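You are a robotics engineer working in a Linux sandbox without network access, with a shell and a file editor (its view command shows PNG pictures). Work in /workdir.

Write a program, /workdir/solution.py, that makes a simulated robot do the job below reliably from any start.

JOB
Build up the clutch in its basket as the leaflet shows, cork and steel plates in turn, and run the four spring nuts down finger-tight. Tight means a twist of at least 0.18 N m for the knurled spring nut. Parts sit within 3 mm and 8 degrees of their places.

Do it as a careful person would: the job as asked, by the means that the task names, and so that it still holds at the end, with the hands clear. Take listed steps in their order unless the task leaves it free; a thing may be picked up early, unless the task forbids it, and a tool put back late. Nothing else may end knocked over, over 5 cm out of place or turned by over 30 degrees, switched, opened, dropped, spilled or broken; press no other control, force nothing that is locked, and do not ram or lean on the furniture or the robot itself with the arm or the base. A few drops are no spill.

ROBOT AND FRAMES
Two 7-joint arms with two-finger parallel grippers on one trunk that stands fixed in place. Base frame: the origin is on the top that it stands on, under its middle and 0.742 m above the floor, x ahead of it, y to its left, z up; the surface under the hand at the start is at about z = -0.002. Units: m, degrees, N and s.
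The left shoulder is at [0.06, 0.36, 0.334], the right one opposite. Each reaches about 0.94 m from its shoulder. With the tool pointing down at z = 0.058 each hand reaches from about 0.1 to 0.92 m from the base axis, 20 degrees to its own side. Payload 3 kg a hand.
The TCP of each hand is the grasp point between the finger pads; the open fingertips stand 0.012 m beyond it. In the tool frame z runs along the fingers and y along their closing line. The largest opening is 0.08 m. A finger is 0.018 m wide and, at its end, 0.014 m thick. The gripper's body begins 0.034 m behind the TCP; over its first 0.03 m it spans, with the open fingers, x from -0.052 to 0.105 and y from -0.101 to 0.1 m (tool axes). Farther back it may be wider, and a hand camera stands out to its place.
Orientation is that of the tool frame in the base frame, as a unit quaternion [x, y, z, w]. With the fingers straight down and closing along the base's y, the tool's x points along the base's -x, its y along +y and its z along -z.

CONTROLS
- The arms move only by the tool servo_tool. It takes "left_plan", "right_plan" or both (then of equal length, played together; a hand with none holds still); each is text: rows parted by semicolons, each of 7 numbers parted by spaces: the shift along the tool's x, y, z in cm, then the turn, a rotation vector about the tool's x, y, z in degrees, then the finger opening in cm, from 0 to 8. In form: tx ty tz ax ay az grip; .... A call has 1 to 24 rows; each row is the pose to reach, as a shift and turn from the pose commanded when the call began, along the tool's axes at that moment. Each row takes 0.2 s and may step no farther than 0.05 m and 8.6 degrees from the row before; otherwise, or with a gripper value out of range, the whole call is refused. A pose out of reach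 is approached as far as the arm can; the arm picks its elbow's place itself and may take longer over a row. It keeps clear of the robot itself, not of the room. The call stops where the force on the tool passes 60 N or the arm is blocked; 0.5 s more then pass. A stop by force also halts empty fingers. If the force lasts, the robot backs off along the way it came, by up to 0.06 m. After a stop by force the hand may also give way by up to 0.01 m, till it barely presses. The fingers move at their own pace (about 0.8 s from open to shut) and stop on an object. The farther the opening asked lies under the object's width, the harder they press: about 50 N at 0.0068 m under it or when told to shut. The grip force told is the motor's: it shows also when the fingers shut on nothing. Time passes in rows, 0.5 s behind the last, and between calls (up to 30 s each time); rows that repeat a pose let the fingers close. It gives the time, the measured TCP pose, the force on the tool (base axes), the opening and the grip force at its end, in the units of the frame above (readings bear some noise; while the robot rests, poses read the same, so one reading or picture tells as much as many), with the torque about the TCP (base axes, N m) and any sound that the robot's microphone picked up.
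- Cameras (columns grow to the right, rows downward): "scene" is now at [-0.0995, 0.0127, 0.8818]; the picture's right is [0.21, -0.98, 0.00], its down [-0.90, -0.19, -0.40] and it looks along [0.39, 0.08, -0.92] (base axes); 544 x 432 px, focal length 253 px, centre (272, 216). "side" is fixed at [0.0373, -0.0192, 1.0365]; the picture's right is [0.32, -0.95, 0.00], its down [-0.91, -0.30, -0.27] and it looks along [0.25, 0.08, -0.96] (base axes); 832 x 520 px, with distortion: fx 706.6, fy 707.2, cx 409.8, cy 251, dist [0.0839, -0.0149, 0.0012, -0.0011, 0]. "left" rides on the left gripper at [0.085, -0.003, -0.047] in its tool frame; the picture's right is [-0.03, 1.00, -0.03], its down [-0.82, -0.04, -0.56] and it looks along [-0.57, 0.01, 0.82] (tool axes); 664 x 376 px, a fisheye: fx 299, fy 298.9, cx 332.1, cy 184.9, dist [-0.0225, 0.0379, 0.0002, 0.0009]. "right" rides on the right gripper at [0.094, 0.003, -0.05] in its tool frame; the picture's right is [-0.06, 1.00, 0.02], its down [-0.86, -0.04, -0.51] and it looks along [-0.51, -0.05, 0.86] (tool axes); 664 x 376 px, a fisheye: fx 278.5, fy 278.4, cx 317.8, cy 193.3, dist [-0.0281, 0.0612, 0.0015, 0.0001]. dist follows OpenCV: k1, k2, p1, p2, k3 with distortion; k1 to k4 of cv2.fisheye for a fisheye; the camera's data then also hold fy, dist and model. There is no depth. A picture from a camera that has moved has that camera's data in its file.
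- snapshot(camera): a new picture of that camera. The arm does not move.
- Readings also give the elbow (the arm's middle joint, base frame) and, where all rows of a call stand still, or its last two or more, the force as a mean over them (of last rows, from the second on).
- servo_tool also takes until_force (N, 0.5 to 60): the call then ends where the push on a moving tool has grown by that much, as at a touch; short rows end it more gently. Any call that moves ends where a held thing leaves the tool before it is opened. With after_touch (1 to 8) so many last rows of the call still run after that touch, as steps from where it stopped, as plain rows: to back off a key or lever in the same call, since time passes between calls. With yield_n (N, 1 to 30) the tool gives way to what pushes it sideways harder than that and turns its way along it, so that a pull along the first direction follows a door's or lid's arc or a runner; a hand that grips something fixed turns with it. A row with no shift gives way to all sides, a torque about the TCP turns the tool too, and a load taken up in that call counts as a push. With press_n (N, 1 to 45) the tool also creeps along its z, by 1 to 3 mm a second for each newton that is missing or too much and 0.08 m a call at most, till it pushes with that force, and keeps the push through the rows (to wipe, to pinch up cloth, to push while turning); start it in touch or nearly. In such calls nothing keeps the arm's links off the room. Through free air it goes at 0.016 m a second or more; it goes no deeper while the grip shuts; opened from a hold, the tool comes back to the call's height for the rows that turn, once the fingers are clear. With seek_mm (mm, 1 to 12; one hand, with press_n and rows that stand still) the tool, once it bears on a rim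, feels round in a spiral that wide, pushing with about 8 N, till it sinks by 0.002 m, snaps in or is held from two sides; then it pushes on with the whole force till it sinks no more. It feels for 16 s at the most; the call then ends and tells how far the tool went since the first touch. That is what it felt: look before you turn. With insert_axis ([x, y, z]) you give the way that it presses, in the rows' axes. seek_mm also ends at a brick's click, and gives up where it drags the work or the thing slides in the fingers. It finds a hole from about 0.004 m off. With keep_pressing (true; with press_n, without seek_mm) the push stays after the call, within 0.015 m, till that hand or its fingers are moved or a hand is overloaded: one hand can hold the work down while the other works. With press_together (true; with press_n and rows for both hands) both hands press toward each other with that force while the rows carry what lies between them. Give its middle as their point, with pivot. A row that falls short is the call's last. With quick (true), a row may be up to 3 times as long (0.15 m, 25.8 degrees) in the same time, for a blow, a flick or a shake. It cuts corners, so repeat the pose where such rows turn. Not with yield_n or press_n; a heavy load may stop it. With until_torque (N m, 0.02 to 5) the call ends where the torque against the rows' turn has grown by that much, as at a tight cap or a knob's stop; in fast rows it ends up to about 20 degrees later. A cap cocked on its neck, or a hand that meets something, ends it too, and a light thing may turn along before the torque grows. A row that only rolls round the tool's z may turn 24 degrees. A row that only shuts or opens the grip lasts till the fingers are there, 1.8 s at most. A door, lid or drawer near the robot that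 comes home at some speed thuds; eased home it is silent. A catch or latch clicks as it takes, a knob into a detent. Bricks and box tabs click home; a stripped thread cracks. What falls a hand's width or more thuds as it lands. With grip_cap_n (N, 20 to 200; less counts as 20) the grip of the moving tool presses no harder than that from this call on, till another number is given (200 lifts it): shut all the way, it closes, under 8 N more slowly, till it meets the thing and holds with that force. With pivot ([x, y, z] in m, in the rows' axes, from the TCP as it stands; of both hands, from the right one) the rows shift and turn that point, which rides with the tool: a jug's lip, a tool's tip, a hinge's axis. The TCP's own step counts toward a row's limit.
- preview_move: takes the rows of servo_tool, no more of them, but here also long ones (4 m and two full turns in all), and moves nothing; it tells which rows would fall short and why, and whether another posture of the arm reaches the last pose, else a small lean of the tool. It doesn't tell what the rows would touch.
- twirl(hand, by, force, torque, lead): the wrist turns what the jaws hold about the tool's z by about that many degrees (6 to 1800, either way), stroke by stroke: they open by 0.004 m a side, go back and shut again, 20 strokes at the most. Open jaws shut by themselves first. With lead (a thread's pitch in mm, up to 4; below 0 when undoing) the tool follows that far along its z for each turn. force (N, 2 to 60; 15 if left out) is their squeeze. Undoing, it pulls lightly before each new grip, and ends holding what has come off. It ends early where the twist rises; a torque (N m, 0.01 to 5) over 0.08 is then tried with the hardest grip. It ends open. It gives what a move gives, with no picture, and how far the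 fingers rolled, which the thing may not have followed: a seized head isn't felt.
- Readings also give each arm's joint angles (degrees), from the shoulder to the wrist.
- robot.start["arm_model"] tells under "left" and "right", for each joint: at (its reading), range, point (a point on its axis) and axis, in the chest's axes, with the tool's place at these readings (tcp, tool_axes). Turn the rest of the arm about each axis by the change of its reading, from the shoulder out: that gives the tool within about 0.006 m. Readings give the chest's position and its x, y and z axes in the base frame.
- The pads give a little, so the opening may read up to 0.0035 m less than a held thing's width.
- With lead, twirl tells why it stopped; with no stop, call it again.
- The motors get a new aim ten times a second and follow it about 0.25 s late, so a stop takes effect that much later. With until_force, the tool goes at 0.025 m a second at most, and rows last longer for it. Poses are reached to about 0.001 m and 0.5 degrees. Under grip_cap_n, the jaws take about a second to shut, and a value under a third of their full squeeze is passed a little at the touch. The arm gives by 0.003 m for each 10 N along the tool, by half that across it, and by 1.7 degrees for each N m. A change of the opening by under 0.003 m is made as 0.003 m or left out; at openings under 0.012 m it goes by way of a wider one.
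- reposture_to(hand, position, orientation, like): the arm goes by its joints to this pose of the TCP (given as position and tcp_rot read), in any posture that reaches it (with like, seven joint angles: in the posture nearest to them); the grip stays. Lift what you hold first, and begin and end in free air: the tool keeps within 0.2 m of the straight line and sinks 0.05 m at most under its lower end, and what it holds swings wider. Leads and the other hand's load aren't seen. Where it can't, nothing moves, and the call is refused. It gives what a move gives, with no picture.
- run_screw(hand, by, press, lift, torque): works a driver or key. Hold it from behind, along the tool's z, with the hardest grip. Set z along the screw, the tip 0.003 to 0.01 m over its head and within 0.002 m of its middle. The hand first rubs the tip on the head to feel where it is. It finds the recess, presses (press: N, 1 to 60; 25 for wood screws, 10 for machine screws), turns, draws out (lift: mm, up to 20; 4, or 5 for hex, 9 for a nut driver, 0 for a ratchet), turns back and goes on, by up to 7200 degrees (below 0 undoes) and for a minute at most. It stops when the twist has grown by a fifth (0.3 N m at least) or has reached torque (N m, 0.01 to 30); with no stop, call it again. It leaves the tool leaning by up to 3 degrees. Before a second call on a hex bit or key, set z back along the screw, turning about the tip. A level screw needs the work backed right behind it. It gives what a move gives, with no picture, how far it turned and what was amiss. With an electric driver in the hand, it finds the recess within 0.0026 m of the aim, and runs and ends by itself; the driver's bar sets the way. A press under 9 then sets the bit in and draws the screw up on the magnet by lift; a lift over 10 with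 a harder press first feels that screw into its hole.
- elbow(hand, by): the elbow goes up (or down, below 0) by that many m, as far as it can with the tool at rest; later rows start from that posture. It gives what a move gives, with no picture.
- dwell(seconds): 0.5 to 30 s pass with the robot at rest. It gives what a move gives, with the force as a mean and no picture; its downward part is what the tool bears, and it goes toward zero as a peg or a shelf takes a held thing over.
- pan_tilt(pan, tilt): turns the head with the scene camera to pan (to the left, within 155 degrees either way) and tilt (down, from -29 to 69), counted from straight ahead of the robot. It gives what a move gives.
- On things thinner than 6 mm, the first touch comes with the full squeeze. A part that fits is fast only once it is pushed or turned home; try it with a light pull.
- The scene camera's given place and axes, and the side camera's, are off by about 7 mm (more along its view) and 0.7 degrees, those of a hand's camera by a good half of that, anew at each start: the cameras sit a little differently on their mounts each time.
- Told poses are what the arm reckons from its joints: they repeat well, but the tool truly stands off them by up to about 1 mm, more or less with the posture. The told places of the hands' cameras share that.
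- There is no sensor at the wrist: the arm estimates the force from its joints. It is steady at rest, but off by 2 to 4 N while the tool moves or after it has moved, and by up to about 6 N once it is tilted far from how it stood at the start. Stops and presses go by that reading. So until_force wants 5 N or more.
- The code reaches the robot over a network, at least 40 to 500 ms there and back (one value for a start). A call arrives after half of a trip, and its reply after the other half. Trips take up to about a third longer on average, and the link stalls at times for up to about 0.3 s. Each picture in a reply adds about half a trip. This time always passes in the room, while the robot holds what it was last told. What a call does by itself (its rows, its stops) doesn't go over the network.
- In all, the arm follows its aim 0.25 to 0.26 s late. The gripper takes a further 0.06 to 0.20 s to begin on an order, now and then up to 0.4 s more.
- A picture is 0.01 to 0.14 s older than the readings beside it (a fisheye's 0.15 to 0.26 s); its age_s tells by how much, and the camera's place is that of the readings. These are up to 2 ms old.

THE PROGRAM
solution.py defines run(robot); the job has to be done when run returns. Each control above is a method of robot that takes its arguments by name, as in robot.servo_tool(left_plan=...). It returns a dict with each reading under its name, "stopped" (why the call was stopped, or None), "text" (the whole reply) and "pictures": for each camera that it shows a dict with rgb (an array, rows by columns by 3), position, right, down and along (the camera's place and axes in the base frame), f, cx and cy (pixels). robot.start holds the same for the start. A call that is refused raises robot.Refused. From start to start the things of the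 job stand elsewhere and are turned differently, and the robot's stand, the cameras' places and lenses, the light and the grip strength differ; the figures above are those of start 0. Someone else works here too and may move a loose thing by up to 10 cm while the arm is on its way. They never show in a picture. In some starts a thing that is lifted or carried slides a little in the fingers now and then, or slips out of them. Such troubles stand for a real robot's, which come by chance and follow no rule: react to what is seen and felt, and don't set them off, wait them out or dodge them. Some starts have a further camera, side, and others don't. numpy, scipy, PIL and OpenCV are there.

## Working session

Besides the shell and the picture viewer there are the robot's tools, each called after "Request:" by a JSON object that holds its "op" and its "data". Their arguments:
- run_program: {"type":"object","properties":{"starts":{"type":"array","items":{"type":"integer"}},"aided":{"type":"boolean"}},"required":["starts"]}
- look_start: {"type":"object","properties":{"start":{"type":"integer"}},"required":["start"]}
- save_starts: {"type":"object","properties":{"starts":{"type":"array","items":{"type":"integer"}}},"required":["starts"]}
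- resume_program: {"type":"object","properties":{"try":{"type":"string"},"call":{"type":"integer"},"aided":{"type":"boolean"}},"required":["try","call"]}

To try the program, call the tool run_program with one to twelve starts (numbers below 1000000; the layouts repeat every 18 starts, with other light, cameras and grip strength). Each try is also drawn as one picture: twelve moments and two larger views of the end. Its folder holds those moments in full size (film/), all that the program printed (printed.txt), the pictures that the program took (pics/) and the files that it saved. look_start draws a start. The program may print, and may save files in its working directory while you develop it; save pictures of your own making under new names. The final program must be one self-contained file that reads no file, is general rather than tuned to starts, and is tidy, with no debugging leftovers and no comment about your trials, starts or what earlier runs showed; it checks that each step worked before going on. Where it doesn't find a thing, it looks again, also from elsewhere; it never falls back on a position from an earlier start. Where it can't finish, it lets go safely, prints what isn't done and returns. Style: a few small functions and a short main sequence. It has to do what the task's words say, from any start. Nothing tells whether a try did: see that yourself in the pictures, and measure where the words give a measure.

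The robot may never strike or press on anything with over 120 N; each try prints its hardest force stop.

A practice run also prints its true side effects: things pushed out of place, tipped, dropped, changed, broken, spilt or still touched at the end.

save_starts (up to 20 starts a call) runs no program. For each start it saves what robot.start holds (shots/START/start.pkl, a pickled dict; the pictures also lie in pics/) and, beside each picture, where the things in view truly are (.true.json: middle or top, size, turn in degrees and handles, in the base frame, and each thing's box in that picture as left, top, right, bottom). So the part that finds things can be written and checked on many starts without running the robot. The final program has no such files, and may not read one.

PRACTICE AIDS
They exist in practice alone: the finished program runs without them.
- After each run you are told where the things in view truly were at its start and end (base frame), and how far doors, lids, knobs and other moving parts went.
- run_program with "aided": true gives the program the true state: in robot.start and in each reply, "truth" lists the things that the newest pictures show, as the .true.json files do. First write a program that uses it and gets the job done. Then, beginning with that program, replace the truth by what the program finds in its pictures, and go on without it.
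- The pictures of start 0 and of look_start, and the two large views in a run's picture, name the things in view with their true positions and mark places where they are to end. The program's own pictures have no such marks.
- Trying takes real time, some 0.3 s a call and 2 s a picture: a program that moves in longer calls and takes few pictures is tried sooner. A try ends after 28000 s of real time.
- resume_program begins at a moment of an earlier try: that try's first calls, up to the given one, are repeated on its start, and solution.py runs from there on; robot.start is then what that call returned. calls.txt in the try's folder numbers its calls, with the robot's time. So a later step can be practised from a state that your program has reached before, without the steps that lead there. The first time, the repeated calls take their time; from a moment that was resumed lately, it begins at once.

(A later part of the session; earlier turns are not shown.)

```bash
cd /workdir && cat src/50_arm.py src/60_bench.py
```

```text
# ---------------------------------------------------------------- arms

TIP = 12.0
WIDE_OPEN = 80.0
MAST, OPEN_GROUND = np.array([20.0, 0.0, 0.0]), np.array([320.0, 0.0, 0.0])
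HAND_BODY = np.concatenate([grid(np.linspace(-30, 30, 7), np.linspace(-101, 101, 21), [-34]),
                            grid([-52, -41], np.linspace(-40, 40, 9), [-56]),
                            grid(np.linspace(40, 103, 8), np.linspace(-20, 20, 5), [-42]),
                            circle(55, -110, 8)[0], circle(55, -290, 8)[0]])


def hand_points(opening, closed):
    """The underside of the hand, with the room that its fingers sweep as they close."""
    fingers = [grid([-9, -3, 3, 9], np.linspace(closed / 2, opening / 2 + 14, 6), [TIP]),
               grid([-9, 9], [opening / 2 + 17], [-6]), grid([-9, 9], [opening / 2 + 28], [-20])]
    return np.concatenate([HAND_BODY, *fingers, *[finger * [1, -1, 1] for finger in fingers]])


def lifted(pose, z):
    return replace(pose, p=at_height(pose.p, max(z, pose.p[2])))


class OutOfReach(Trouble):
    """The arm fell short of a pose."""


class Arm:
    def __init__(self, robot, side):
        self.robot, self.side = robot, side
        self.sign = 1 if side == "left" else -1
        self.shoulder = np.array([60.0, 360.0 * self.sign, 0.0])
        self.posts = np.array([self.shoulder, self.shoulder * [1, -1, 1], MAST])
        self.rest = Pose(np.array([380.0, 275.0 * self.sign, 630.0]), downward(-45 * self.sign))
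        self.grip = WIDE_OPEN
        self.optics = self.basket = self.load = self.taken_at = None
        self.call(lambda: robot.start)

    def call(self, control, **arguments):
        """Uses a control that moves the arm; gives the reason if it stopped early."""
        try:
            reply = control(**arguments)
        except self.robot.Refused as refusal:
            raise OutOfReach(str(refusal)) from refusal
        self.aim = self.pose = Pose(np.array(reply[f"{self.side}_position"]) * 1000,
                                    Rotation.from_quat(reply[f"{self.side}_tcp_rot"]).as_matrix())
        self.opening = reply[f"{self.side}_grip_width"] * 1000
        self.joints = np.array(reply[f"{self.side}_joint angles"])
        return reply.get("stopped")

    def plan(self, poses):
        rows, angles = [], np.zeros(3)
        for step in (self.aim.inverse() @ pose for pose in poses):
            short = turn_of(step.R)
            angles = min(short, short - 360 * unit(short), key=lambda way: np.linalg.norm(way - angles))
            rows.append((*step.p / 10, *angles, self.grip / 10))
        return {f"{self.side}_plan": "; ".join(" ".join(f"{value:.4f}" for value in row) for row in rows)}

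    def play(self, poses, **options):
        """Runs through the poses; gives the reason if the robot stopped on the way.

        Rows count from the commanded pose, which is not told, so aim keeps an estimate of it.
        """
        for first in range(0, len(poses), 24):
            *_, meant = batch = poses[first:first + 24]
            stopped = self.call(self.robot.servo_tool, **self.plan(batch), **options)
            if self.load and (self.opening < 3 or "left the tool" in str(stopped)):
                lost, self.load = self.load, None
                raise Trouble(f"the {lost.kind.name} slipped out")
            if stopped or not self.is_at(meant):
                return stopped
            self.aim = Pose(meant.p + 0.35 * (self.pose.p - meant.p), meant.R @ turn(*0.35 * turn_of(meant.R.T @ self.pose.R)))
        return None

    def is_at(self, goal):
        return np.linalg.norm(self.pose.p - goal.p) < 5 and angle_between(self.pose, goal) < 2.5

    def twist(self, pose):
        """How far the wrist is rolled from the middle of its range."""
        return wrap(pose.heading - azimuth(pose.p - self.shoulder) + 45 * self.sign)

    def strain(self, pose):
        """How awkward a pose is for this arm."""
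        own, other, mast = apart(pose([0, 0, -210]), self.posts)
        return max(0, 315 - own, own - 755, 215 - other, 140 - mast) ** 2 / 70 + own / 300 + (self.twist(pose) / 110) ** 6

    def in_open(self, pose):
        """The pose drawn toward the middle of the bench until the hand has room to turn."""
        places = np.linspace(pose.p, at_height(OPEN_GROUND, pose.p[2]), 30)
        return replace(pose, p=next(p for p in places if all(apart(p, self.posts) > (305, 270, 190))))

    def route(self, start, goal):
        """Poses up to the goal that keep off the arm's own base and within the wrist's range."""
        ends = start, goal
        headings = [azimuth(e.p - self.shoulder) - 45 * self.sign + self.twist(e) for e in ends]
        leans = [turn_of(downward(h).T @ e.R) for h, e in zip(headings, ends)]
        nearest = min(320, *[apart(e.p, self.shoulder) for e in ends])
        swing = np.hypot(np.ptp(headings), np.linalg.norm(leans[1] - leans[0]))
        count = int(max(np.linalg.norm(goal.p - start.p) / (18 if self.load else 28), swing / 7)) + 2
        poses = []
        for p, heading, lean in zip(*[np.linspace(*pair, count)[1:] for pair in ([start.p, goal.p], headings, leans)]):
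            push = max(0, nearest - apart(p, self.shoulder)) * toward(azimuth(p - self.shoulder))
            poses.append(Pose(p + push, downward(heading) @ turn(*lean)))
        return poses

    def detour(self, start, goal):
        """A route that does its turning in the open."""
        stops = start, self.in_open(start), self.in_open(goal), goal
        return [pose for leg in itertools.pairwise(stops) for pose in self.route(*leg)]

    def manages(self, poses):
        return "fall short" not in self.robot.preview_move(**self.plan(poses))["text"]

    def follow(self, poses, **options):
        stopped = self.play(poses, **options)
        if stopped:
            raise Trouble(stopped)
        if not self.is_at(poses[-1]):
            raise OutOfReach(f"the {self.side} hand fell short")

    def go(self, goal, **options):
        self.follow(self.route(self.aim, goal), **options)

    def swing(self, goal, slack=30):
        """A move high above the bench that ends with the elbow upright; over many moves it wanders off."""
        self.play(self.route(self.aim, lifted(self.aim, min(goal.p[2], 190))))
        self.play(self.detour(self.aim, goal))
        if not self.is_at(goal) or abs(self.joints[2]) > slack:
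            self.reposture(goal, [-self.sign * azimuth(goal.p - self.shoulder), 0, 0, 130, 0, 50, self.sign * self.twist(goal) - 45])

    def reposture(self, goal, like):
        self.call(self.robot.reposture_to, hand=self.side, position=(goal.p / 1000).tolist(),
                  orientation=Rotation.from_matrix(goal.R).as_quat().tolist(), like=[float(angle) for angle in like])

    def settle(self, goal):
        """Reaches a pose gently, and as finely as the arm's steps of a millimetre allow."""
        self.go(goal, until_force=12)
        for allowed in (0.4, 0.5, 0.6, 0.7):
            if abs(self.pose.p - goal.p).max() < allowed:
                break
            self.play([goal])

    def feel(self, z):
        """Sinks to that height or until it touches; gives how far above it the hand stays."""
        count = int(np.clip((self.aim.p[2] - z) / 1.5, 1, 24))
        self.play([replace(self.aim, p=p) for p in np.linspace(self.aim.p, at_height(self.aim.p, z), count + 1)[1:]], until_force=7)
        return self.pose.p[2] - z

    def rise(self, z):
        if self.aim.p[2] < z - 2:
            self.go(lifted(self.aim, z))

    def jaws(self, opening, **options):
        self.grip = float(np.clip(opening, 0, WIDE_OPEN))
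        self.play([self.aim] * 2, **options)

    def grasp(self, part, width):
        """Shuts the jaws on a part and checks that they hold it."""
        self.jaws(0, grip_cap_n=30 if part.kind is SPRING else 200)
        if not -4 < self.opening - width < 2.5:
            self.jaws(width + 8)
            raise Trouble(f"the jaws missed the {part.kind.name}")
        self.load, self.taken_at = Part(part.kind, self.pose.inverse() @ part.pose), self.pose

    def release(self):
        self.load = None
        self.jaws(self.opening + 8)

    @property
    def carried(self):
        """The load in the base frame."""
        return Part(self.load.kind, self.pose @ self.load.pose)

    def look(self):
        view = View(self.robot.snapshot(camera=self.side)["pictures"][self.side], self.pose, self.opening)
        return view.correct(*self.optics) if self.optics else view


# ---------------------------------------------------------------- the bench

# Places and hand angles (x, y, z, heading, pitch) from which the left arm overlooks the bench.
TOUR = [(380, 320, 250, 0, 22), (340, 200, 220, 70, 10), (300, 80, 250, 0, 15), (330, 30, 200, -150, 5),
        (300, 0, 220, -90, 0), (280, -200, 220, -90, 10), (330, 30, 160, 0, -15), (280, 50, 150, -45, 5),
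        (280, 50, 150, 45, 5)]


class Bench:
    """What is known of the work place, and how the arms get around in it."""

    def __init__(self, robot):
        self.arms = [Arm(robot, "left"), Arm(robot, "right")]
        self.chart = Chart(*BENCH_AREA, 2)
        self.basket = self.leaflet = self.fixtures = None
        self.parts = []
        for arm in self.arms:
            arm.rise(400)
            self.park(arm)

    @property
    def clear_height(self):
        return self.basket([0, 0, STUD_TOP])[2] + 40

    def park(self, arm):
        if not arm.is_at(arm.rest):
            arm.swing(arm.rest, slack=10)

    def way_over(self, arm, goal):
        """Poses that take the hand over the goal, passing high enough to keep off the leaflet."""
        outline = np.concatenate([HAND_BODY, arm.load.hull()]) if arm.load else HAND_BODY
        for z in self.clear_height + np.array([0, 40, 90, 150]):
            way = arm.detour(lifted(arm.aim, z), lifted(goal, z))
            if all(self.leaflet.gap(pose(outline)).min() > 15 for pose in way):
                break
        return way

    def travel(self, arm, goal):
        """Takes the hand over the goal, if it can go on to the goal from there."""
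        self.park(self.other(arm))
        if abs(arm.joints[2]) > 35:
            arm.swing(replace(arm.aim, p=OPEN_GROUND + 230 * UP), slack=10)
        way = self.way_over(arm, goal)
        if not arm.manages([*way[::len(way) // 20 + 1], way[-1], goal]):
            raise OutOfReach("the way is barred")
        arm.rise(way[-1].p[2])
        arm.follow(way)
        if not arm.is_at(lifted(goal, self.clear_height)):
            arm.go(lifted(goal, self.clear_height), until_force=12)

    def other(self, arm):
        return self.arms[arm is self.arms[0]]

    def survey(self):
        """Looks over the whole bench with both hand cameras and lists the loose parts."""
        views, clouds = [], []
        for arm in self.arms[::-1]:
            self.park(self.other(arm))
            arm.grip, taken = WIDE_OPEN, []
            for x, y, z, heading, pitch in TOUR:
                arm.swing(Pose(np.array([x, y * arm.sign, z], float), downward(heading * arm.sign, pitch)))
                taken.append(arm.look())
            if not arm.optics:
                *arm.optics, cloud = calibrate(taken)
                taken = [view.correct(*arm.optics) for view in taken]
                clouds.append(cloud)
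            views += taken
        if not self.basket:
            self.basket = find_basket(views, np.concatenate(clouds))
            self.leaflet = Leaflet(np.concatenate(clouds), self.basket)
            for arm in self.arms:
                close = self.take_stock(views) or self.look_at(arm, self.basket(WALL_TOP * UP), 4)
                arm.basket = fit(close, basket_outline, self.basket)[0]
        else:
            self.take_stock(views)

    def take_stock(self, views):
        plates = find_plates(views, self.basket)
        for view in views:
            view.hide(self.basket(join(circle(57, WALL_TOP, 16), circle(60, 15, 16))[0]))
        self.parts = plates + [identify(facing(views, spot.middle), spot)
                               for spot in find_spots(views, self.basket, plates) if not self.leaflet.covers(spot.middle)]
        self.fixtures = fixture_heights(self.chart, views, self.basket, self.obstacles())

    def obstacles(self):
        return [part for part in self.parts if part.score > FAINT]

    def crowding(self, poses, outline):
        """For each pose, how near the outline comes to things on the bench and to the robot's own posts."""
        heights = self.fixtures.copy()
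        for part in self.obstacles():
            covered = part.covers(self.chart.xy, 1)
            heights[covered] = np.maximum(heights[covered], part.hull()[:, 2].max())
        points = np.array([pose(outline) for pose in poses])
        cost = 3 * np.maximum(12 - self.leaflet.gap(points).min(1), 0)
        for size, weight in ((1, 4), (3, 1), (5, 0.3), (9, 0.1)):
            depth = ndimage.maximum_filter(heights, size)[self.chart.cells(points)] + 1 - points[..., 2]
            cost += weight * np.sqrt(np.maximum(depth, 0).sum(1))
        for post, room in zip(self.arms[0].posts, (180, 180, 100)):
            cost += 0.1 * np.maximum(room - apart(points, post).min(1), 0)
        return cost

    def best_arm(self, poses, costs):
        return min(self.arms, key=lambda arm: min(costs + [arm.strain(pose) for pose in poses]) + arm.is_at(arm.rest))

    def approach(self, arm, poses, costs):
        """Brings the hand over the cheapest pose that it can reach; gives that pose's number."""
        costs = costs + [arm.strain(pose) for pose in poses]
        cameras = np.array([pose([90, 0, -100]) for pose in poses])
        for _ in range(30):
            number = np.argmin(costs)
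            try:
                self.travel(arm, poses[number])
                return number
            except OutOfReach:
                costs += 40 * np.exp(-apart(cameras, cameras[number]) / 15)
        raise OutOfReach(f"the {arm.side} hand cannot get there")

    def look_at(self, arm, point, count=3):
        """Views of a point from close by and from different sides."""
        z = max(self.clear_height, point[2] + 70)
        choices = grid(range(0, 360, 20), (10, 70), (-60, 0, 60))
        poses = [Pose(at_height(point - turn(z=heading) @ (ahead, aside, 0), z), downward(heading)) for heading, ahead, aside in choices]
        bearings = np.array([azimuth(pose([90, 0, 0]) - point) for pose in poses])
        costs, views = self.crowding(poses, HAND_BODY) + abs(choices[:, 1:]).sum(1) / 30, []
        arm.grip = WIDE_OPEN
        for _ in range(count):
            away = abs(wrap(bearings - bearings[self.approach(arm, poses, costs)]))
            views.append(arm.look())
            costs = costs + np.maximum(75 - away, 0) ** 2 / 150 + away / 100
        return views
```

```bash
cd /workdir && cat src/70_handle.py dev/test7.py dev/spy.py dev/data.py dev/build.sh dev/lg.sh
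```

```text
# ---------------------------------------------------------------- picking up

MEETING_PLACE = np.array([380.0, 0.0, 400.0])
SHARED_AT = {BUTTON: 9.8, SPRING: 10.0, NUT: 5.0}
LEANS = 0, -15, 15, -25, 30, 42


def grips(part):
    """Tool poses that take a part, a cost for each, and the width between the jaws.

    What is not upright is taken by its lower end if possible, so that the other hand can take it over.
    """
    kind, pose = part.kind, part.pose
    width, choices = np.ptp(kind.span), []
    if kind is BUTTON and pose.tilt > 45:
        width = 2 * STEM_RADIUS
    if kind.marks:
        for angle, side in itertools.product(np.arange(0, 360, kind.period) + 45 * (kind is PLATE), (-90, 90)):
            tips = pose(np.mean(kind.span) * toward(angle) + kind.level * UP)
            choices.append((Pose(tips + TIP * pose.R[:, 2], pose.R @ downward(angle + side)), 0))
    elif abs(pose.tilt - 90) < 45:
        for end, facing_top, centred in itertools.product((1, -1) if kind is SPRING else (1,), (1, -1), (0, 1)):
            along = end * (SHARED_AT[kind] - 10 - kind.height / 2) * (kind is BUTTON or not centred)
            place = part.middle + along * pose.R[:, 2] + (TIP - 5) * UP
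            choices.append((Pose(place, downward(azimuth(end * facing_top * pose.R[:, 2]))), 12 * (centred or facing_top < 0)))
    else:
        tips = pose((kind.level if pose.tilt < 45 else SHARED_AT[kind] - 1) * UP)
        for heading, lean in itertools.product(range(0, 360, 10), LEANS):
            choices.append((Pose(tips + (TIP + abs(lean) / 20) * UP, downward(heading, lean)), 5 * bool(lean) + abs(lean) / 5))
    poses, costs = zip(*choices)
    return poses, np.array(costs, float), width * pose.scale


def priced_grips(bench, part):
    poses, costs, width = grips(part)
    return poses, costs + bench.crowding(poses, hand_points(width + 8, width + 2)), width


def inspect(bench, guess):
    """Looks closely at a listed part with the arm that is to take it; gives the arm, its views and the part."""
    arm = bench.best_arm(*priced_grips(bench, guess)[:2])
    views = bench.look_at(arm, guess.middle, 2 if guess.kind.marks else 3)
    if not guess.kind.marks:
        return arm, views, identify(views, guess)
    pose, support = fit(views, guess.kind.outline, guess.pose, lean=guess.pose.tilt)
    return arm, views, Part(guess.kind, pose, 15 * support)


def locate(bench, kind):
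    """Finds a loose part of that kind; looks over the bench again if one has gone or none is left."""
    for _ in range(3):
        likely = [part for part in bench.parts if part.kind is kind or (part.score < SURE and not kind.marks)]
        for guess in sorted(likely, key=lambda part: (-min(part.score, SURE), apart(part.middle, bench.basket.p))):
            bench.parts.remove(guess)
            arm, views, part = inspect(bench, guess)
            if part.score > FAINT and part.kind is kind:
                return arm, views, part
            if part.score > FAINT:
                bench.parts.append(part)
            elif guess.score > SURE:
                break
        bench.survey()
    raise Trouble(f"no loose {kind.name} is in sight")


def pick(bench, kind):
    """Picks up a part of that kind; gives the arm that holds it."""
    arm, views, part = locate(bench, kind)
    poses, costs, width = priced_grips(bench, part)
    arm.grip = width + 8
    goal = poses[bench.approach(arm, poses, costs)]
    arm.go(goal.shifted(30 * UP))
    if fit([arm.look()], kind.outline, part.pose, (1, 1, 0.2), spin=0, reaches=(3, 2))[1] < 0.35:
        raise Trouble(f"the {kind.name} has moved")
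    arm.settle(goal.shifted(14 * UP))
    if arm.feel(goal.p[2]) > 3.5:
        raise Trouble(f"something is in the way beside the {kind.name}")
    arm.grasp(part, width)
    arm.follow([arm.aim.shifted(z * UP) for z in (1, 3, 6, 10, 16, 25)])
    arm.rise(bench.clear_height)
    return arm


def put_down(bench, arm):
    """Puts a plate back where it lay, and a small part on a free patch of the bench."""
    poses, outline = [arm.taken_at], hand_points(arm.opening + 8, arm.opening)
    if not arm.load.kind.marks:
        level = Pose(np.zeros(3), arm.taken_at.R)
        part = Part(arm.load.kind, level @ arm.load.pose)
        foot = at_height(part.middle, part.hull()[:, 2].min())
        patch = np.concatenate([circle(radius, 3, 24, foot)[0] for radius in range(0, 30, 7)])
        outline = np.concatenate([outline, level.inverse()(patch)])
        poses = [Pose(at_height(choice, bench.basket.p[2] - foot[2]), turn(z=choice[2]) @ level.R)
                 for choice in grid(range(170, 480, 15), range(-200, 201, 15), range(0, 360, 90))]
    goal = poses[bench.approach(arm, poses, bench.crowding(poses, outline))]
    arm.settle(goal.shifted(14 * UP))
    arm.feel(goal.p[2] - 2)
    bench.parts.append(arm.carried)
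    arm.release()
    arm.rise(bench.clear_height)


def hand_over(bench, giver):
    """Passes a part held by its lower end to the other hand, which then holds it upright."""
    taker, kind = bench.other(giver), giver.load.kind
    pitch = giver.load.pose.tilt / 2 - 90
    offer, accept = (Pose(MEETING_PLACE, downward(-90 * arm.sign, pitch)) for arm in (giver, taker))
    waiting = {arm: pose.shifted([0, 90 * arm.sign, 0]) for arm, pose in ((giver, offer), (taker, accept))}
    width = np.ptp(kind.span) * giver.load.pose.scale
    taker.grip = width + 12
    giver.swing(replace(giver.aim, p=waiting[giver].p))
    for arm in (giver, taker):
        arm.go(waiting[arm])
    giver.go(offer)
    part = giver.carried
    accept = replace(accept, p=part.pose(max(SHARED_AT[kind] + 1, kind.level) * UP) - TIP * accept.R[:, 2])
    taker.go(accept.shifted(-25 * accept.R[:, 2]))
    taker.settle(accept)
    taker.grasp(part, width)
    taker.taken_at = Pose(MEETING_PLACE, downward(0))
    giver.release()
    taker.go(accept.shifted(-25 * accept.R[:, 2]), until_force=12)
    for arm in (giver, taker):
        arm.go(waiting[arm])
    for arm in (giver, taker):
        arm.go(Pose(waiting[arm].p + [0, 60 * arm.sign, 0], downward(-90 * arm.sign)))
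    return taker


def fetch(bench, kind):
    """Gives an arm that holds a part of that kind upright."""
    for _ in range(3):
        arm = pick(bench, kind)
        if arm.carried.pose.tilt < 45:
            return arm
        held = arm.load.pose
        if held.tilt < 8 or (held.R[0, 2] < -0.9 and held(SHARED_AT[kind] * UP)[0] < -8):
            return hand_over(bench, arm)
        put_down(bench, arm)
    raise Trouble(f"the {kind.name} cannot be turned upright")


# ---------------------------------------------------------------- building up

def check_load(arm):
    """Measures how the load sits in the fingers."""
    kind = arm.load.kind
    freedom = dict(shift=(3, 3, 1), lean=3, spin=5) if kind.marks else dict(shift=(2, 2, 0.1), spin=0)
    pose, support = fit([arm.look()], kind.outline, arm.carried.pose, **freedom)
    if support < 0.35:
        raise Trouble(f"the {kind.name} has slid in the fingers")
    arm.load.pose = arm.pose.inverse() @ pose


def insert(bench, arm, seat):
    """Lowers the load onto its seat in the basket."""
    kind, seat = arm.load.kind, arm.basket @ seat
    caught, hover = (arm.basket(z * UP)[2] for z in (kind.caught, STUD_TOP + 5))
    seats = [seat.spun(angle) for angle in np.arange(0, 360, kind.period)]
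    poses = [lifted(spun, caught) @ arm.load.pose.inverse() for spun in seats]
    seat = seats[bench.approach(arm, poses, bench.crowding(poses, hand_points(arm.opening + 8, arm.opening + 8)))]
    for _ in range(3):
        check_load(arm)
        goal = seat @ arm.load.pose.inverse()
        arm.settle(goal.shifted((hover - seat.p[2]) * UP))
        arm.feel(goal.p[2] - 1)
        if arm.carried.pose.p[2] > caught:
            arm.play([arm.aim] * 3, press_n=8, seek_mm=3, insert_axis=(-arm.aim.R[2]).tolist())
        if arm.carried.pose.p[2] < caught:
            return
        arm.rise(bench.clear_height)
    raise Trouble(f"the {kind.name} does not go in")


def tighten(arm):
    arm.load = None
    for _ in range(6):
        stopped = arm.call(arm.robot.twirl, hand=arm.side, by=1800, lead=1.0, torque=0.3)
        arm.grip = arm.opening
        if stopped:
            break
    if "torque asked" not in str(stopped):
        raise Trouble("the nut does not come tight")


def tr(robot,p,r=25):
    return [(t['name'].split()[-1],np.array(t['centre'])*1000,t['tilt'],t['yaw']) for t in robot.truth or [] if apart(np.array(t['centre'])*1000,p)<r]
_fit=fit
def fit(views,outline,pose,*a,**k):
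    P,s=_fit(views,outline,pose,*a,**k)
    if len(views)<5: log('   fit',outline.__name__,len(views),P.p-pose.p,turn_of(P.R@pose.R.T),'%.2f'%s)
    return P,s
_check=check_load
def check_load(arm):
    try: _check(arm)
    finally:
        c=arm.carried; log('   HELD',c.kind.name,'pic',arm.robot.pics,show(arm.load.pose),[(n,(p-c.middle)@arm.pose.R,t) for n,p,t,y in tr(arm.robot,c.middle) if abs(p[2]-c.middle[2])<15])
        pickle.dump((c.kind.name,c.pose.p,c.pose.R,c.pose.scale),open('h%03d.pkl'%arm.robot.pics,'wb'))
def steps():
    z=HUB_FLOOR
    for k in (CORK,STEEL,CORK,STEEL,CORK,PLATE): yield k,Pose(z*UP,turn(z=15*(k is STEEL))); z+=k.height
    yield BUTTON,Pose(46*UP)
    for k,z in ((SPRING,44.5),(NUT,64)):
        for a in (0,180,90,270): yield k,Pose(POST_CIRCLE*toward(a)+z*UP)
def run(robot):
    robot=Spy(robot)
    try:
        b=Bench(robot); b.survey(); log('basket',show(b.basket),*[show(a.basket) for a in b.arms])
        pickle.dump(dict(B=(b.basket.p,b.basket.R,b.basket.scale),**{a.side:(a.basket.p,a.basket.R,a.basket.scale) for a in b.arms}),open('state.pkl','wb'))
        for n,(kind,seat) in enumerate(steps()):
            for attempt in range(3):
                log('=====',n,kind.name,attempt)
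                try:
                    arm=fetch(b,kind); insert(b,arm,seat); log('   IN',show(arm.basket.inverse()@arm.carried.pose))
                    tighten(arm) if kind is NUT else arm.release()
                    arm.rise(b.clear_height); b.look_at(arm,b.basket(WALL_TOP*UP),2)
                    log('   SEAT',n,'pic',robot.pics,[(m,b.basket.inverse()(p),t) for m,p,t,y in tr(robot,b.basket(seat.p),12)]); break
                except Trouble as e:
                    log('TROUBLE',e); print('TROUBLE',n,str(e)[:70])
                    for a in b.arms:
                        if a.load: put_down(b,a)
                        a.rise(b.clear_height)
                    b.survey()
            else: break
        for a in b.arms: b.park(a)
    except Exception: log(traceback.format_exc()); print('FAILED')

# ---- dev only
import pickle,time,traceback
np.set_printoptions(precision=2,suppress=True,linewidth=200)
def log(*a): print(*a,file=open('log.txt','a'))
class Spy:
    def __init__(s,robot): s.robot=robot; s.start=robot.start; s.Refused=robot.Refused; s.n=0; s.pics=0; s.truth=robot.start.get('truth')
    def __getattr__(s,name):
        def call(**k):
            r=getattr(s.robot,name)(**k); s.n+=1; s.last=r
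            if r.get('truth'): s.truth=r['truth']
            side=k.get('hand') or ('left' if 'left_plan' in k else 'right')
            o={a:b for a,b in k.items() if 'plan' not in a and a not in ('hand','position','orientation','like')}
            if name=='snapshot': s.pics+=1; log(f'  #{s.n} pic {s.pics}',k['camera'])
            elif side+'_position' in r and name!='preview_move':
                P=Pose(np.array(r[side+'_position'])*1000,Rotation.from_quat(r[side+'_tcp_rot']).as_matrix())
                log(f'  #{s.n} t{r["time"]:.0f}',name[:5],side[0],o or '',P.p,'h%.1f'%wrap(P.heading),turn_of(downward(P.heading).T@P.R)[:2],'F',r[side+'_ft_force'],'Mz',r[side+'_moment'][2],'w%.1f'%(r[side+'_grip_width']*1000),r[side+'_grip_force'],np.round(r[side+'_joint angles']).astype(int),(r.get('stopped') or '').split('): ')[-1][:160].split('; the comm')[0],[l for l in r['text'].split('\n') if 'sound' in l or 'heard' in l] or '')
                if name=='twirl' or 'seek_mm' in k: log('     ',{a:b for a,b in r.items() if not a.startswith(('left','right','chest','head','text','truth','pictures'))}, [l for l in r['text'].split('\n') if not l.startswith(('left','right','chest','head','time'))])
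            else: log(f'  #{s.n}',name,r['text'][:200])
            return r
        return call
_look=Arm.look
def look(s):
    v=_look(s); pickle.dump(dict(rgb=cv2.imencode('.png',v.rgb)[1],free=np.packbits(v.free),tool=(v.tool.p,v.tool.R),told=(v.told.p,v.told.R),eye=(v.eye.p,v.eye.R),opening=v.opening,focal=v.focal,centre=v.centre,lens=v.lens,side=s.side,truth=s.robot.truth,cal=bool(s.optics)),open('v%03d.pkl'%s.robot.pics,'wb')); return v
Arm.look=look
def show(P): return f'{P.p} h{wrap(P.heading):.1f} ax{P.R[:2,2]*57.3} s{P.scale:.3f}'
_follow=Arm.follow
def follow(s,poses,**k):
    try: _follow(s,poses,**k)
    except OutOfReach:
        log('SHORT',s.side,show(poses[-1])); raise
Arm.follow=follow
import glob,pickle,re,json,sys
import numpy as np
sys.path.insert(0,'/workdir')
from stats import things
def surveys():
    for f in sorted(glob.glob('/workdir/runs/00[78]_*/survey.pkl')):
        yield int(re.search(r'start(\d+)',f).group(1)), pickle.load(open(f,'rb'))
import cv2
from mont import montage
np.set_printoptions(precision=2,suppress=True,linewidth=170)
def mkviews(D):
    import sol
    return [sol.View(d['pic'],sol.Pose(d['p']*1000,d['R']),d['w']*1000) for d in D]
def calibrated(only=None):
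    import sol
    C=pickle.load(open('/workdir/dev/cal.pkl','rb'))
    for n,S in surveys():
        if only and n not in only: continue
        yield n,{s:[v.correct(sol.Pose(*C[n,s][0]),C[n,s][1]) for v in mkviews(D)] for s,D in S.items()},np.concatenate([C[n,s][2] for s in S])
def overlay(view,outline,pose,size=400,pad=1.25,label=None):
    P,T=outline(pose.inverse()(view.eye.p)); uv=view.project(pose(P))
    c=(uv.max(0)+uv.min(0))/2; h=np.ptp(uv,axis=0).max()*pad/2+3; k=size/2/h
    M=np.array([[-k,0,size/2+k*c[0]],[0,-k,size/2+k*c[1]]])
    im=cv2.warpAffine(view.rgb,M,(size,size),flags=cv2.INTER_CUBIC)[:,:,::-1].copy()
    for p,ok in zip(uv@M[:,:2].T+M[:,2],view.sees(uv)): cv2.circle(im,tuple(int(x) for x in np.round(p*8)),9,(0,255,0) if ok else (255,0,255),-1,cv2.LINE_AA,3)
    if label: cv2.putText(im,label,(3,13),0,.42,(0,0,0),3); cv2.putText(im,label,(3,13),0,.42,(0,255,255),1)
    return im
def loadview(f):
    import sol
    d=pickle.load(open(f,'rb')); v=object.__new__(sol.View)
    v.rgb=cv2.imdecode(d['rgb'],1); v.free=np.unpackbits(d['free'])[:v.rgb.size//3].reshape(v.rgb.shape[:2])
    for k in ('tool','told','eye'): setattr(v,k,sol.Pose(*d[k]))
    for k in ('opening','focal','centre','lens','side','truth','cal'): setattr(v,k,d[k])
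    return v
def V(run,k): return loadview('/workdir/runs/%s/v%03d.pkl'%(run,k))
def bench(run,first=1):
    import sol
    views=[V(run,k) for k in range(first,first+18)]; clouds=[]
    for vs in (views[:9],views[9:]):
        *o,c=sol.calibrate(vs); clouds.append(c)
        for v in vs: v.correct(*o)
    b=object.__new__(sol.Bench); b.chart=sol.Chart(*sol.BENCH_AREA,2); cloud=np.concatenate(clouds)
    b.basket=sol.find_basket(views,cloud); b.leaflet=sol.Leaflet(cloud,b.basket); b.take_stock(views); return b,views
def closeups(pattern='01[79]_*'):
    import os
    for d in sorted(glob.glob('/workdir/runs/'+pattern)):
        L=open(d+'/log.txt').read(); run=os.path.basename(d)
        for blk in L.split('===== ')[1:]:
            m=re.match(r'(.*?) \[(.*?)\] firstpic (\d+)',blk)
            pics=[int(x) for x in re.findall(r' pic (\d+)',blk)]
            yield run,m.group(1),np.array(m.group(2).split(),float),pics
def crop(view,p,half=24,size=200):
    c=view.project(p[None])[0]; h=half*view.focal[0]/np.linalg.norm(p-view.eye.p); k=size/2/h
    return cv2.warpAffine(view.rgb,np.array([[-k,0,size/2+k*c[0]],[0,-k,size/2+k*c[1]]]),(size,size),flags=cv2.INTER_CUBIC)[:,:,::-1].copy()
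#!/bin/sh
cd /workdir; cat src/*.py > dev/sol.py; cat dev/sol.py $@ > solution.py
#!/bin/sh
grep -v ' pic ' | sed -e "s/{'until_force': \([0-9]*\)}/uf\1/" -e 's/ Mz [-0-9.]*//' -e 's/  */ /g' -e 's/preview_move every row is in reach/pv ok/' -e 's/the force on the tool changed by as much as was asked/TOUCH/' | cut -c1-${1:-200}
```

```bash
cd /workdir && ls runs | tail -8; grep -n "=====\|TROUBLE\|SEAT\|HELD\| IN " runs/020_start1/log.txt | cut -c1-230 | tail -50
```

```text
019_start2
019_start37
019_start4
019_start7
020_start0
020_start1
020_start21
020_start4
301:===== 5 pressure plate 0
319:TROUBLE the pressure plate slipped out
379:===== 5 pressure plate 1
404:   HELD pressure plate pic 81 [-0.08  0.48 19.13] h-46.7 ax[-0.41 -0.14] s1.021 [('plate', array([ 0.99, -0.16, -5.72]), 0)]
409:   IN [ 0.51 -0.21 39.18] h2.2 ax[-0.01 -0.3 ] s1.000
418:   SEAT 5 pic 83 [('plate', array([-0.2 ,  0.15, 27.66]), 0), ('plate', array([-0.16,  1.13, 30.6 ]), 0), ('plate', array([-0.2 ,  0.15, 33.54]), 0), ('plate', array([ 0.78,  0.11, 35.5 ]), 0), ('plate', array([-0.2 ,  0.15, 3
419:===== 6 thrust button 0
460:TROUBLE the thrust button slipped out
518:===== 6 thrust button 1
561:   HELD thrust button pic 110 [ 1.85 -0.21 24.81] h100.0 ax[0.62 0.24] s1.021 [('button', array([-1.09,  0.22,  0.91]), 1)]
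567:   IN [-0.49 -1.26 47.56] h-59.9 ax[-0.01 -0.24] s1.000
576:   SEAT 6 pic 112 [('plate', array([-0.2 ,  0.15, 27.66]), 0), ('plate', array([-0.16,  1.13, 30.6 ]), 0), ('plate', array([-0.2 ,  0.15, 33.54]), 0), ('plate', array([ 0.78,  0.11, 35.5 ]), 0), ('plate', array([-0.2 ,  0.15, 
577:===== 7 spring 0
606:   HELD spring pic 117 [-0.98 -0.02 22.16] h-160.2 ax[0.11 0.02] s1.021 [('spring', array([ 1.16, -0.23,  0.95]), 0)]
613:   IN [27.51 -0.   44.46] h-14.9 ax[-0.11 -0.24] s1.000
622:   SEAT 7 pic 119 [('spring', array([28.26,  0.86, 53.13]), 0)]
623:===== 8 spring 0
649:   HELD spring pic 124 [-0.07  0.02 22.46] h89.9 ax[0. 0.] s1.021 [('spring', array([ 0.98, -0.11,  0.15]), 0)]
657:   IN [-28.3    0.22  43.97] h89.8 ax[-0.11  0.23] s1.000
666:   SEAT 8 pic 126 [('spring', array([-27.61,   1.36,  53.13]), 0)]
667:===== 9 spring 0
694:   HELD spring pic 131 [-16.13  -0.27  17.92] h103.7 ax[38.34  0.2 ] s1.021 [('spring', array([0.02, 0.15, 0.95]), 0)]
697:   IN [ 0.59 28.19 44.61] h-0.3 ax[-0.11 -0.1 ] s1.000
706:   SEAT 9 pic 133 [('spring', array([ 0.07, 28.58, 53.13]), 0)]
707:===== 10 spring 0
740:   HELD spring pic 138 [-2.02 -0.31 22.32] h-80.1 ax[-0.05 -0.41] s1.021 [('spring', array([ 1.14, -0.68,  0.4 ]), 0)]
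745:   IN [ -1.14 -27.77  55.76] h-105.1 ax[-0.21 -0.84] s1.000
754:   SEAT 10 pic 140 [('spring', array([  0.55, -27.34,  53.13]), 0)]
755:===== 11 spring nut 0
784:   HELD spring nut pic 145 [-0.6   0.05 16.85] h80.0 ax[0.1  0.24] s1.021 [('nut', array([1.13, 0.25, 0.06]), 0)]
787:   IN [27.61  0.72 68.57] h14.8 ax[0.09 0.05] s1.000
799:   SEAT 11 pic 147 [('spring', array([27.29,  0.9 , 53.13]), 0), ('nut', array([27.24, -0.08, 68.81]), 0)]
800:===== 12 spring nut 0
826:   HELD spring nut pic 152 [-0.57 -0.39 16.96] h90.0 ax[0. 0.] s1.021 [('nut', array([ 1.46,  0.2 , -0.55]), 0)]
829:   IN [-28.53  -0.02  68.36] h89.8 ax[-0.11  0.12] s1.000
841:   SEAT 12 pic 154 [('spring', array([-27.61,   1.36,  53.13]), 0), ('nut', array([-27.65,   0.38,  68.81]), 0)]
842:===== 13 spring nut 0
873:   HELD spring nut pic 159 [-0.35 -0.46 16.99] h39.9 ax[0.32 0.12] s1.021 [('nut', array([ 0.31, -0.14, -0.27]), 0)]
876:   IN [ 0.35 27.74 68.53] h44.8 ax[-0.2  0.1] s1.000
889:TROUBLE the nut does not come tight
949:===== 13 spring nut 1
981:   HELD spring nut pic 182 [ 4.37 -0.53 16.47] h-0.2 ax[-14.78   0.13] s1.021 [('nut', array([ 1.4 , -0.43, -0.09]), 0)]
991:   HELD spring nut pic 183 [ 3.65 -0.35 16.65] h-0.2 ax[-14.78   0.13] s1.021 [('nut', array([ 1.59,  0.02, -0.02]), 1)]
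999:   HELD spring nut pic 184 [ 4.01 -0.13 16.56] h-0.2 ax[-14.78   0.13] s1.021 [('nut', array([ 0.74, -0.48, -0.42]), 1)]
1005:TROUBLE the spring nut does not go in
1074:===== 13 spring nut 2
1100:   HELD spring nut pic 207 [-0.57  0.56 16.83] h-90.0 ax[-0.24 -0.08] s1.021 [('nut', array([ 0.36, -0.4 ,  0.19]), 0)]
1110:   HELD spring nut pic 208 [-0.44 -0.19 16.83] h-90.0 ax[-0.24 -0.08] s1.021 [('nut', array([0.04, 0.12, 0.29]), 1)]
1118:   HELD spring nut pic 209 [-0.59 -0.29 16.84] h-90.0 ax[-0.24 -0.08] s1.021 [('nut', array([0.31, 0.21, 0.08]), 0)]
1125:TROUBLE the spring nut does not go in
```

View /workdir/start0/pics/000_side.png

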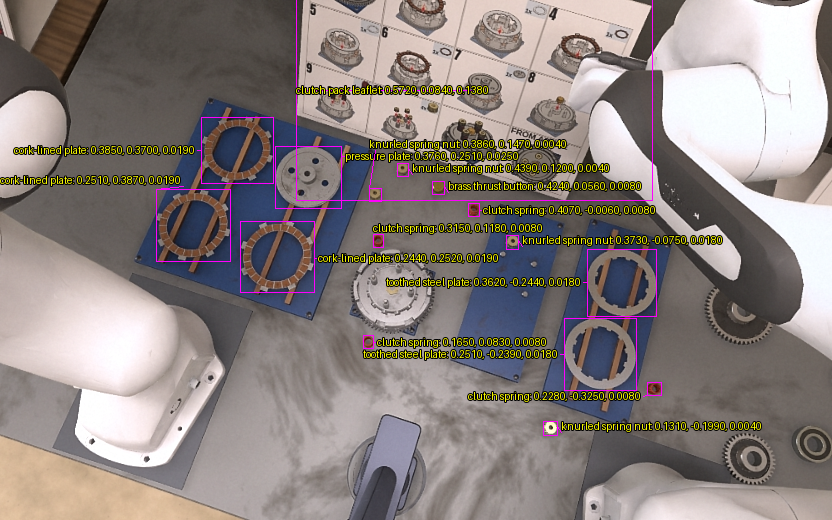

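```bash
cd /workdir && sed -n '784,792p;873,892p;981,1005p' runs/020_start1/log.txt | sh dev/lg.sh 330
```

```text
 #687 t1363 servo r uf12 [289. 15.8 97.4] h97.1 [-0.26 0.23] F [0.9, -0.2, -0.6] w15.4 59.5 [ 40 10 17 148 -8 22 -33] 
 #688 t1366 servo r uf7 [289.2 16.7 85.1] h97.1 [-0.33 0.14] F [-0.5, -0.5, 1.3] w15.4 60.9 [ 41 13 16 148 -10 20 -32] TOUCH 
 IN [27.61 0.72 68.57] h14.8 ax[0.09 0.05] s1.000
 #689 t1430 twirl r {'by': 1800, 'lead': 1.0, 'torque': 0.3} [289.4 16. 82. ] h-83.5 [0.21 0.58] F [0.2, 0.4, 0.1] w26.0 0.1 [106 18 -41 147 33 22 118] 
 {'stopped': None, 'time': 1430.3, 'fingers rolled': 1080.0, 'strokes': 7} ['fingers rolled: 1080.0', 'strokes: 7']
 #690 t1512 twirl r {'by': 1800, 'lead': 1.0, 'torque': 0.3} [289.3 16.2 77.9] h20.6 [-0.3 -0.29] F [-0.6, -0.2, 1.1] w26.0 0.2 [ 72 14 -11 148 9 18 32] the twist at the wrist rose to the torque asked for 
 {'stopped': 'the twist at the wrist rose to the torque asked for', 'time': 1512.4, 'fingers rolled': 755.0, 'strokes': 8} ['fingers rolled: 755.0', 'strokes: 8', 'stopped: the twist at the wrist rose to the torque asked for']
 #691 t1514 servo r [288.9 15.8 116.6] h20.6 [-0.3 -0.29] F [-0.1, 0.3, 0.3] w26.0 0.1 [ 73 7 -14 149 4 24 35] 
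 #758 t1776 servo r uf12 [259.3 43.8 98.2] h87.0 [0.17 0.32] F [1.1, -0.3, -0.6] w15.4 60.3 [ 42 12 20 147 -11 23 -16] 
 #759 t1779 servo r uf7 [259.6 43.5 85.2] h87.0 [0.09 0.4 ] F [0.0, -1.8, -0.1] w15.4 60.1 [ 45 14 16 146 -11 21 -15] TOUCH 
 IN [ 0.35 27.74 68.53] h44.8 ax[-0.2 0.1] s1.000
 #760 t1844 twirl r {'by': 1800, 'lead': 1.0, 'torque': 0.3} [260. 43.3 81.3] h-73.5 [0.69 0.35] F [0.7, -0.6, 0.7] w26.0 0.0 [100 17 -32 145 26 23 118] 
 {'stopped': None, 'time': 1843.8, 'fingers rolled': 1060.0, 'strokes': 7} ['fingers rolled: 1060.0', 'strokes: 7']
 #761 t1906 twirl r {'by': 1800, 'lead': 1.0, 'torque': 0.3} [259.5 43.3 77.9] h-74.2 [0.39 0.14] F [0.9, 0.0, 0.8] w26.0 0.0 [101 18 -33 145 27 22 118] 
 {'stopped': None, 'time': 1906.5, 'fingers rolled': 900.0, 'strokes': 6} ['fingers rolled: 900.0', 'strokes: 6']
 #762 t1968 twirl r {'by': 1800, 'lead': 1.0, 'torque': 0.3} [259.9 43.3 78.1] h-73.7 [0.07 0.09] F [-0.2, -0.4, 0.0] w26.3 0.0 [100 17 -32 146 26 22 119] 
 {'stopped': None, 'time': 1968.4, 'fingers rolled': 720.0, 'strokes': 5} ['fingers rolled: 720.0', 'strokes: 5']
 #763 t2028 twirl r {'by': 1800, 'lead': 1.0, 'torque': 0.3} [259.5 43.6 77.6] h-73.5 [0.18 0.44] F [0.0, -0.2, -0.2] w26.0 0.2 [ 98 17 -31 146 26 21 118] 
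 {'stopped': None, 'time': 2028.2, 'fingers rolled': 720.0, 'strokes': 5} ['fingers rolled: 720.0', 'strokes: 5']
 #764 t2100 twirl r {'by': 1800, 'lead': 1.0, 'torque': 0.3} [259.8 43.6 77.8] h-72.6 [0.27 0.94] F [0.6, 0.0, -1.0] w26.0 0.0 [ 94 16 -27 146 24 21 119] 
 {'stopped': None, 'time': 2100.1, 'fingers rolled': 900.0, 'strokes': 6} ['fingers rolled: 900.0', 'strokes: 6']
 #765 t2170 twirl r {'by': 1800, 'lead': 1.0, 'torque': 0.3} [259.8 42.8 77.7] h-72.2 [0.37 1.29] F [-0.4, 0.7, -0.7] w26.0 0.1 [ 93 16 -26 146 24 20 118] 
 {'stopped': None, 'time': 2169.6, 'fingers rolled': 900.0, 'strokes': 6} ['fingers rolled: 900.0', 'strokes: 6']
TROUBLE the nut does not come tight
 #766 t2171 servo r [260. 42.5 116.2] h-72.2 [0.44 1.38] F [0.1, -1.7, -0.2] w26.0 0.0 [116 12 -49 147 24 26 118] 
 #767 t2173 servo r [259.3 43.5 190. ] h-72.3 [0.49 1.06] F [-0.1, -1.6, -0.5] w80.1 0.0 [162 21 -97 145 34 43 111] 
 #768 t2175 servo r [274.9 -3. 197.2] h-109.5 [0.34 3.89] F [0.2, -0.4, 0.7] w80.1 0.1 [ 157 70 -100 148 75 76 118] 
 #853 t2344 servo r uf12 [258.9 43.6 97.3] h92.5 [ -0.01 -14.95] F [-1.1, -1.6, -0.5] w15.1 59.8 [ 16 15 40 154 -16 2 -22] 
 #854 t2345 servo r [259. 43.4 97.3] h92.0 [ 0.01 -15.03] F [-0.2, -0.8, -0.6] w15.1 59.9 [ 17 15 40 154 -16 2 -21] 
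 #855 t2346 servo r [259.2 43.3 98.4] h92.0 [ 0.01 -15.03] F [0.6, -2.1, -0.9] w15.1 59.8 [ 16 15 40 154 -16 2 -21] 
 #856 t2348 servo r uf7 [259.7 43.8 91.4] h92.0 [ 0.01 -15.03] F [0.4, -1.1, 0.1] w15.1 59.9 [ 20 16 37 154 -17 2 -20] TOUCH 
 #857 t2354 servo r {'press_n': 8, 'seek_mm': 3, 'insert_axis': [0.2593883066205296, 0.00023395157202460437, 0.9657730849714111]} [260.1 45.2 91.6] h92.1 [ -0.15 -14.22] F [-0.3, -1.0, -0.6] w15.1 60.2 [ 20 16 37 153 -17 3 -20] it sank and bears again, or is held from two sides 
 {'stopped': 'stopped in row 3 (right hand): it sank and bears again, or is held from two sides; the commanded pose is now the measured one', 'time': 2353.5, 'the right tool went since the first touch': [0.0006, 0.0013, 0.0001], 'stopped in row 3 (right hand)': 'it sank and bears again, or is held from two sides; the commanded p
 #858 t2355 servo r [259.7 44.9 116.8] h91.9 [ -0.25 -14.3 ] F [0.2, -1.0, 0.4] w15.1 60.3 [ 6 12 52 154 -11 7 -25] 
 fit nut_outline 1 [-0.2 0.73 0.01] [ 0. -0. 0.] 0.81
 #860 t2357 servo r uf12 [259.2 42.5 98.2] h92.1 [ -0.14 -14.7 ] F [1.0, -1.0, -0.5] w15.1 59.8 [ 16 15 41 154 -16 3 -22] 
 #861 t2360 servo r uf7 [259.4 43.4 91.6] h92.0 [ 0.01 -14.87] F [0.2, -1.6, 1.8] w15.1 60.1 [ 19 16 37 154 -17 2 -21] TOUCH 
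 #862 t2365 servo r {'press_n': 8, 'seek_mm': 3, 'insert_axis': [0.2566793253713848, 0.0001860299508220642, 0.9664966059535585]} [259.8 45.1 91.7] h92.1 [ -0.07 -14.46] F [-1.8, -1.6, 0.7] w15.1 59.9 [ 20 16 37 153 -17 2 -21] it sank and bears again, or is held from two sides 
 {'stopped': 'stopped in row 3 (right hand): it sank and bears again, or is held from two sides; the commanded pose is now the measured one', 'time': 2364.7, 'the right tool went since the first touch': [-0.0001, 0.0014, 0.0001], 'stopped in row 3 (right hand)': 'it sank and bears again, or is held from two sides; the commanded 
 #863 t2366 servo r [259.4 44.5 116.2] h92.1 [ -0.07 -14.46] F [0.4, -0.7, -2.0] w15.1 59.8 [ 6 12 52 154 -11 6 -25] 
 fit nut_outline 1 [-0.21 -0.38 -0.01] [ 0. -0. 0.] 0.81
 #865 t2368 servo r uf12 [259.5 43.4 98.1] h92.0 [ -0.23 -14.96] F [-0.9, -1.1, -0.5] w15.1 60.2 [ 16 15 41 154 -15 3 -22] 
 #866 t2371 servo r uf7 [260.1 44. 91.8] h92.0 [ -0.23 -14.96] F [-0.3, -1.2, -0.3] w15.1 60.3 [ 19 16 38 154 -17 2 -21] TOUCH 
 #867 t2377 servo r {'press_n': 8, 'seek_mm': 3, 'insert_axis': [0.25810270830250115, -0.003995856149178606, 0.9661092200680778]} [259.7 43.1 91.8] h92.2 [ 0.06 -15.69] F [-1.5, -0.2, 0.3] w15.1 60.2 [ 19 16 37 154 -17 0 -21] it sank and bears again, or is held from two sides 
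 {'stopped': 'stopped in row 3 (right hand): it sank and bears again, or is held from two sides; the commanded pose is now the measured one', 'time': 2376.8, 'the right tool went since the first touch': [-0.0007, -0.0012, 0.0001], 'stopped in row 3 (right hand)': 'it sank and bears again, or is held from two sides; the commanded
 #868 t2378 servo r [260.3 43.2 116.5] h92.2 [ 0.06 -15.69] F [0.7, -1.5, 0.1] w15.1 60.4 [ 5 13 53 155 -12 4 -25] 
TROUBLE the spring nut does not go in
```

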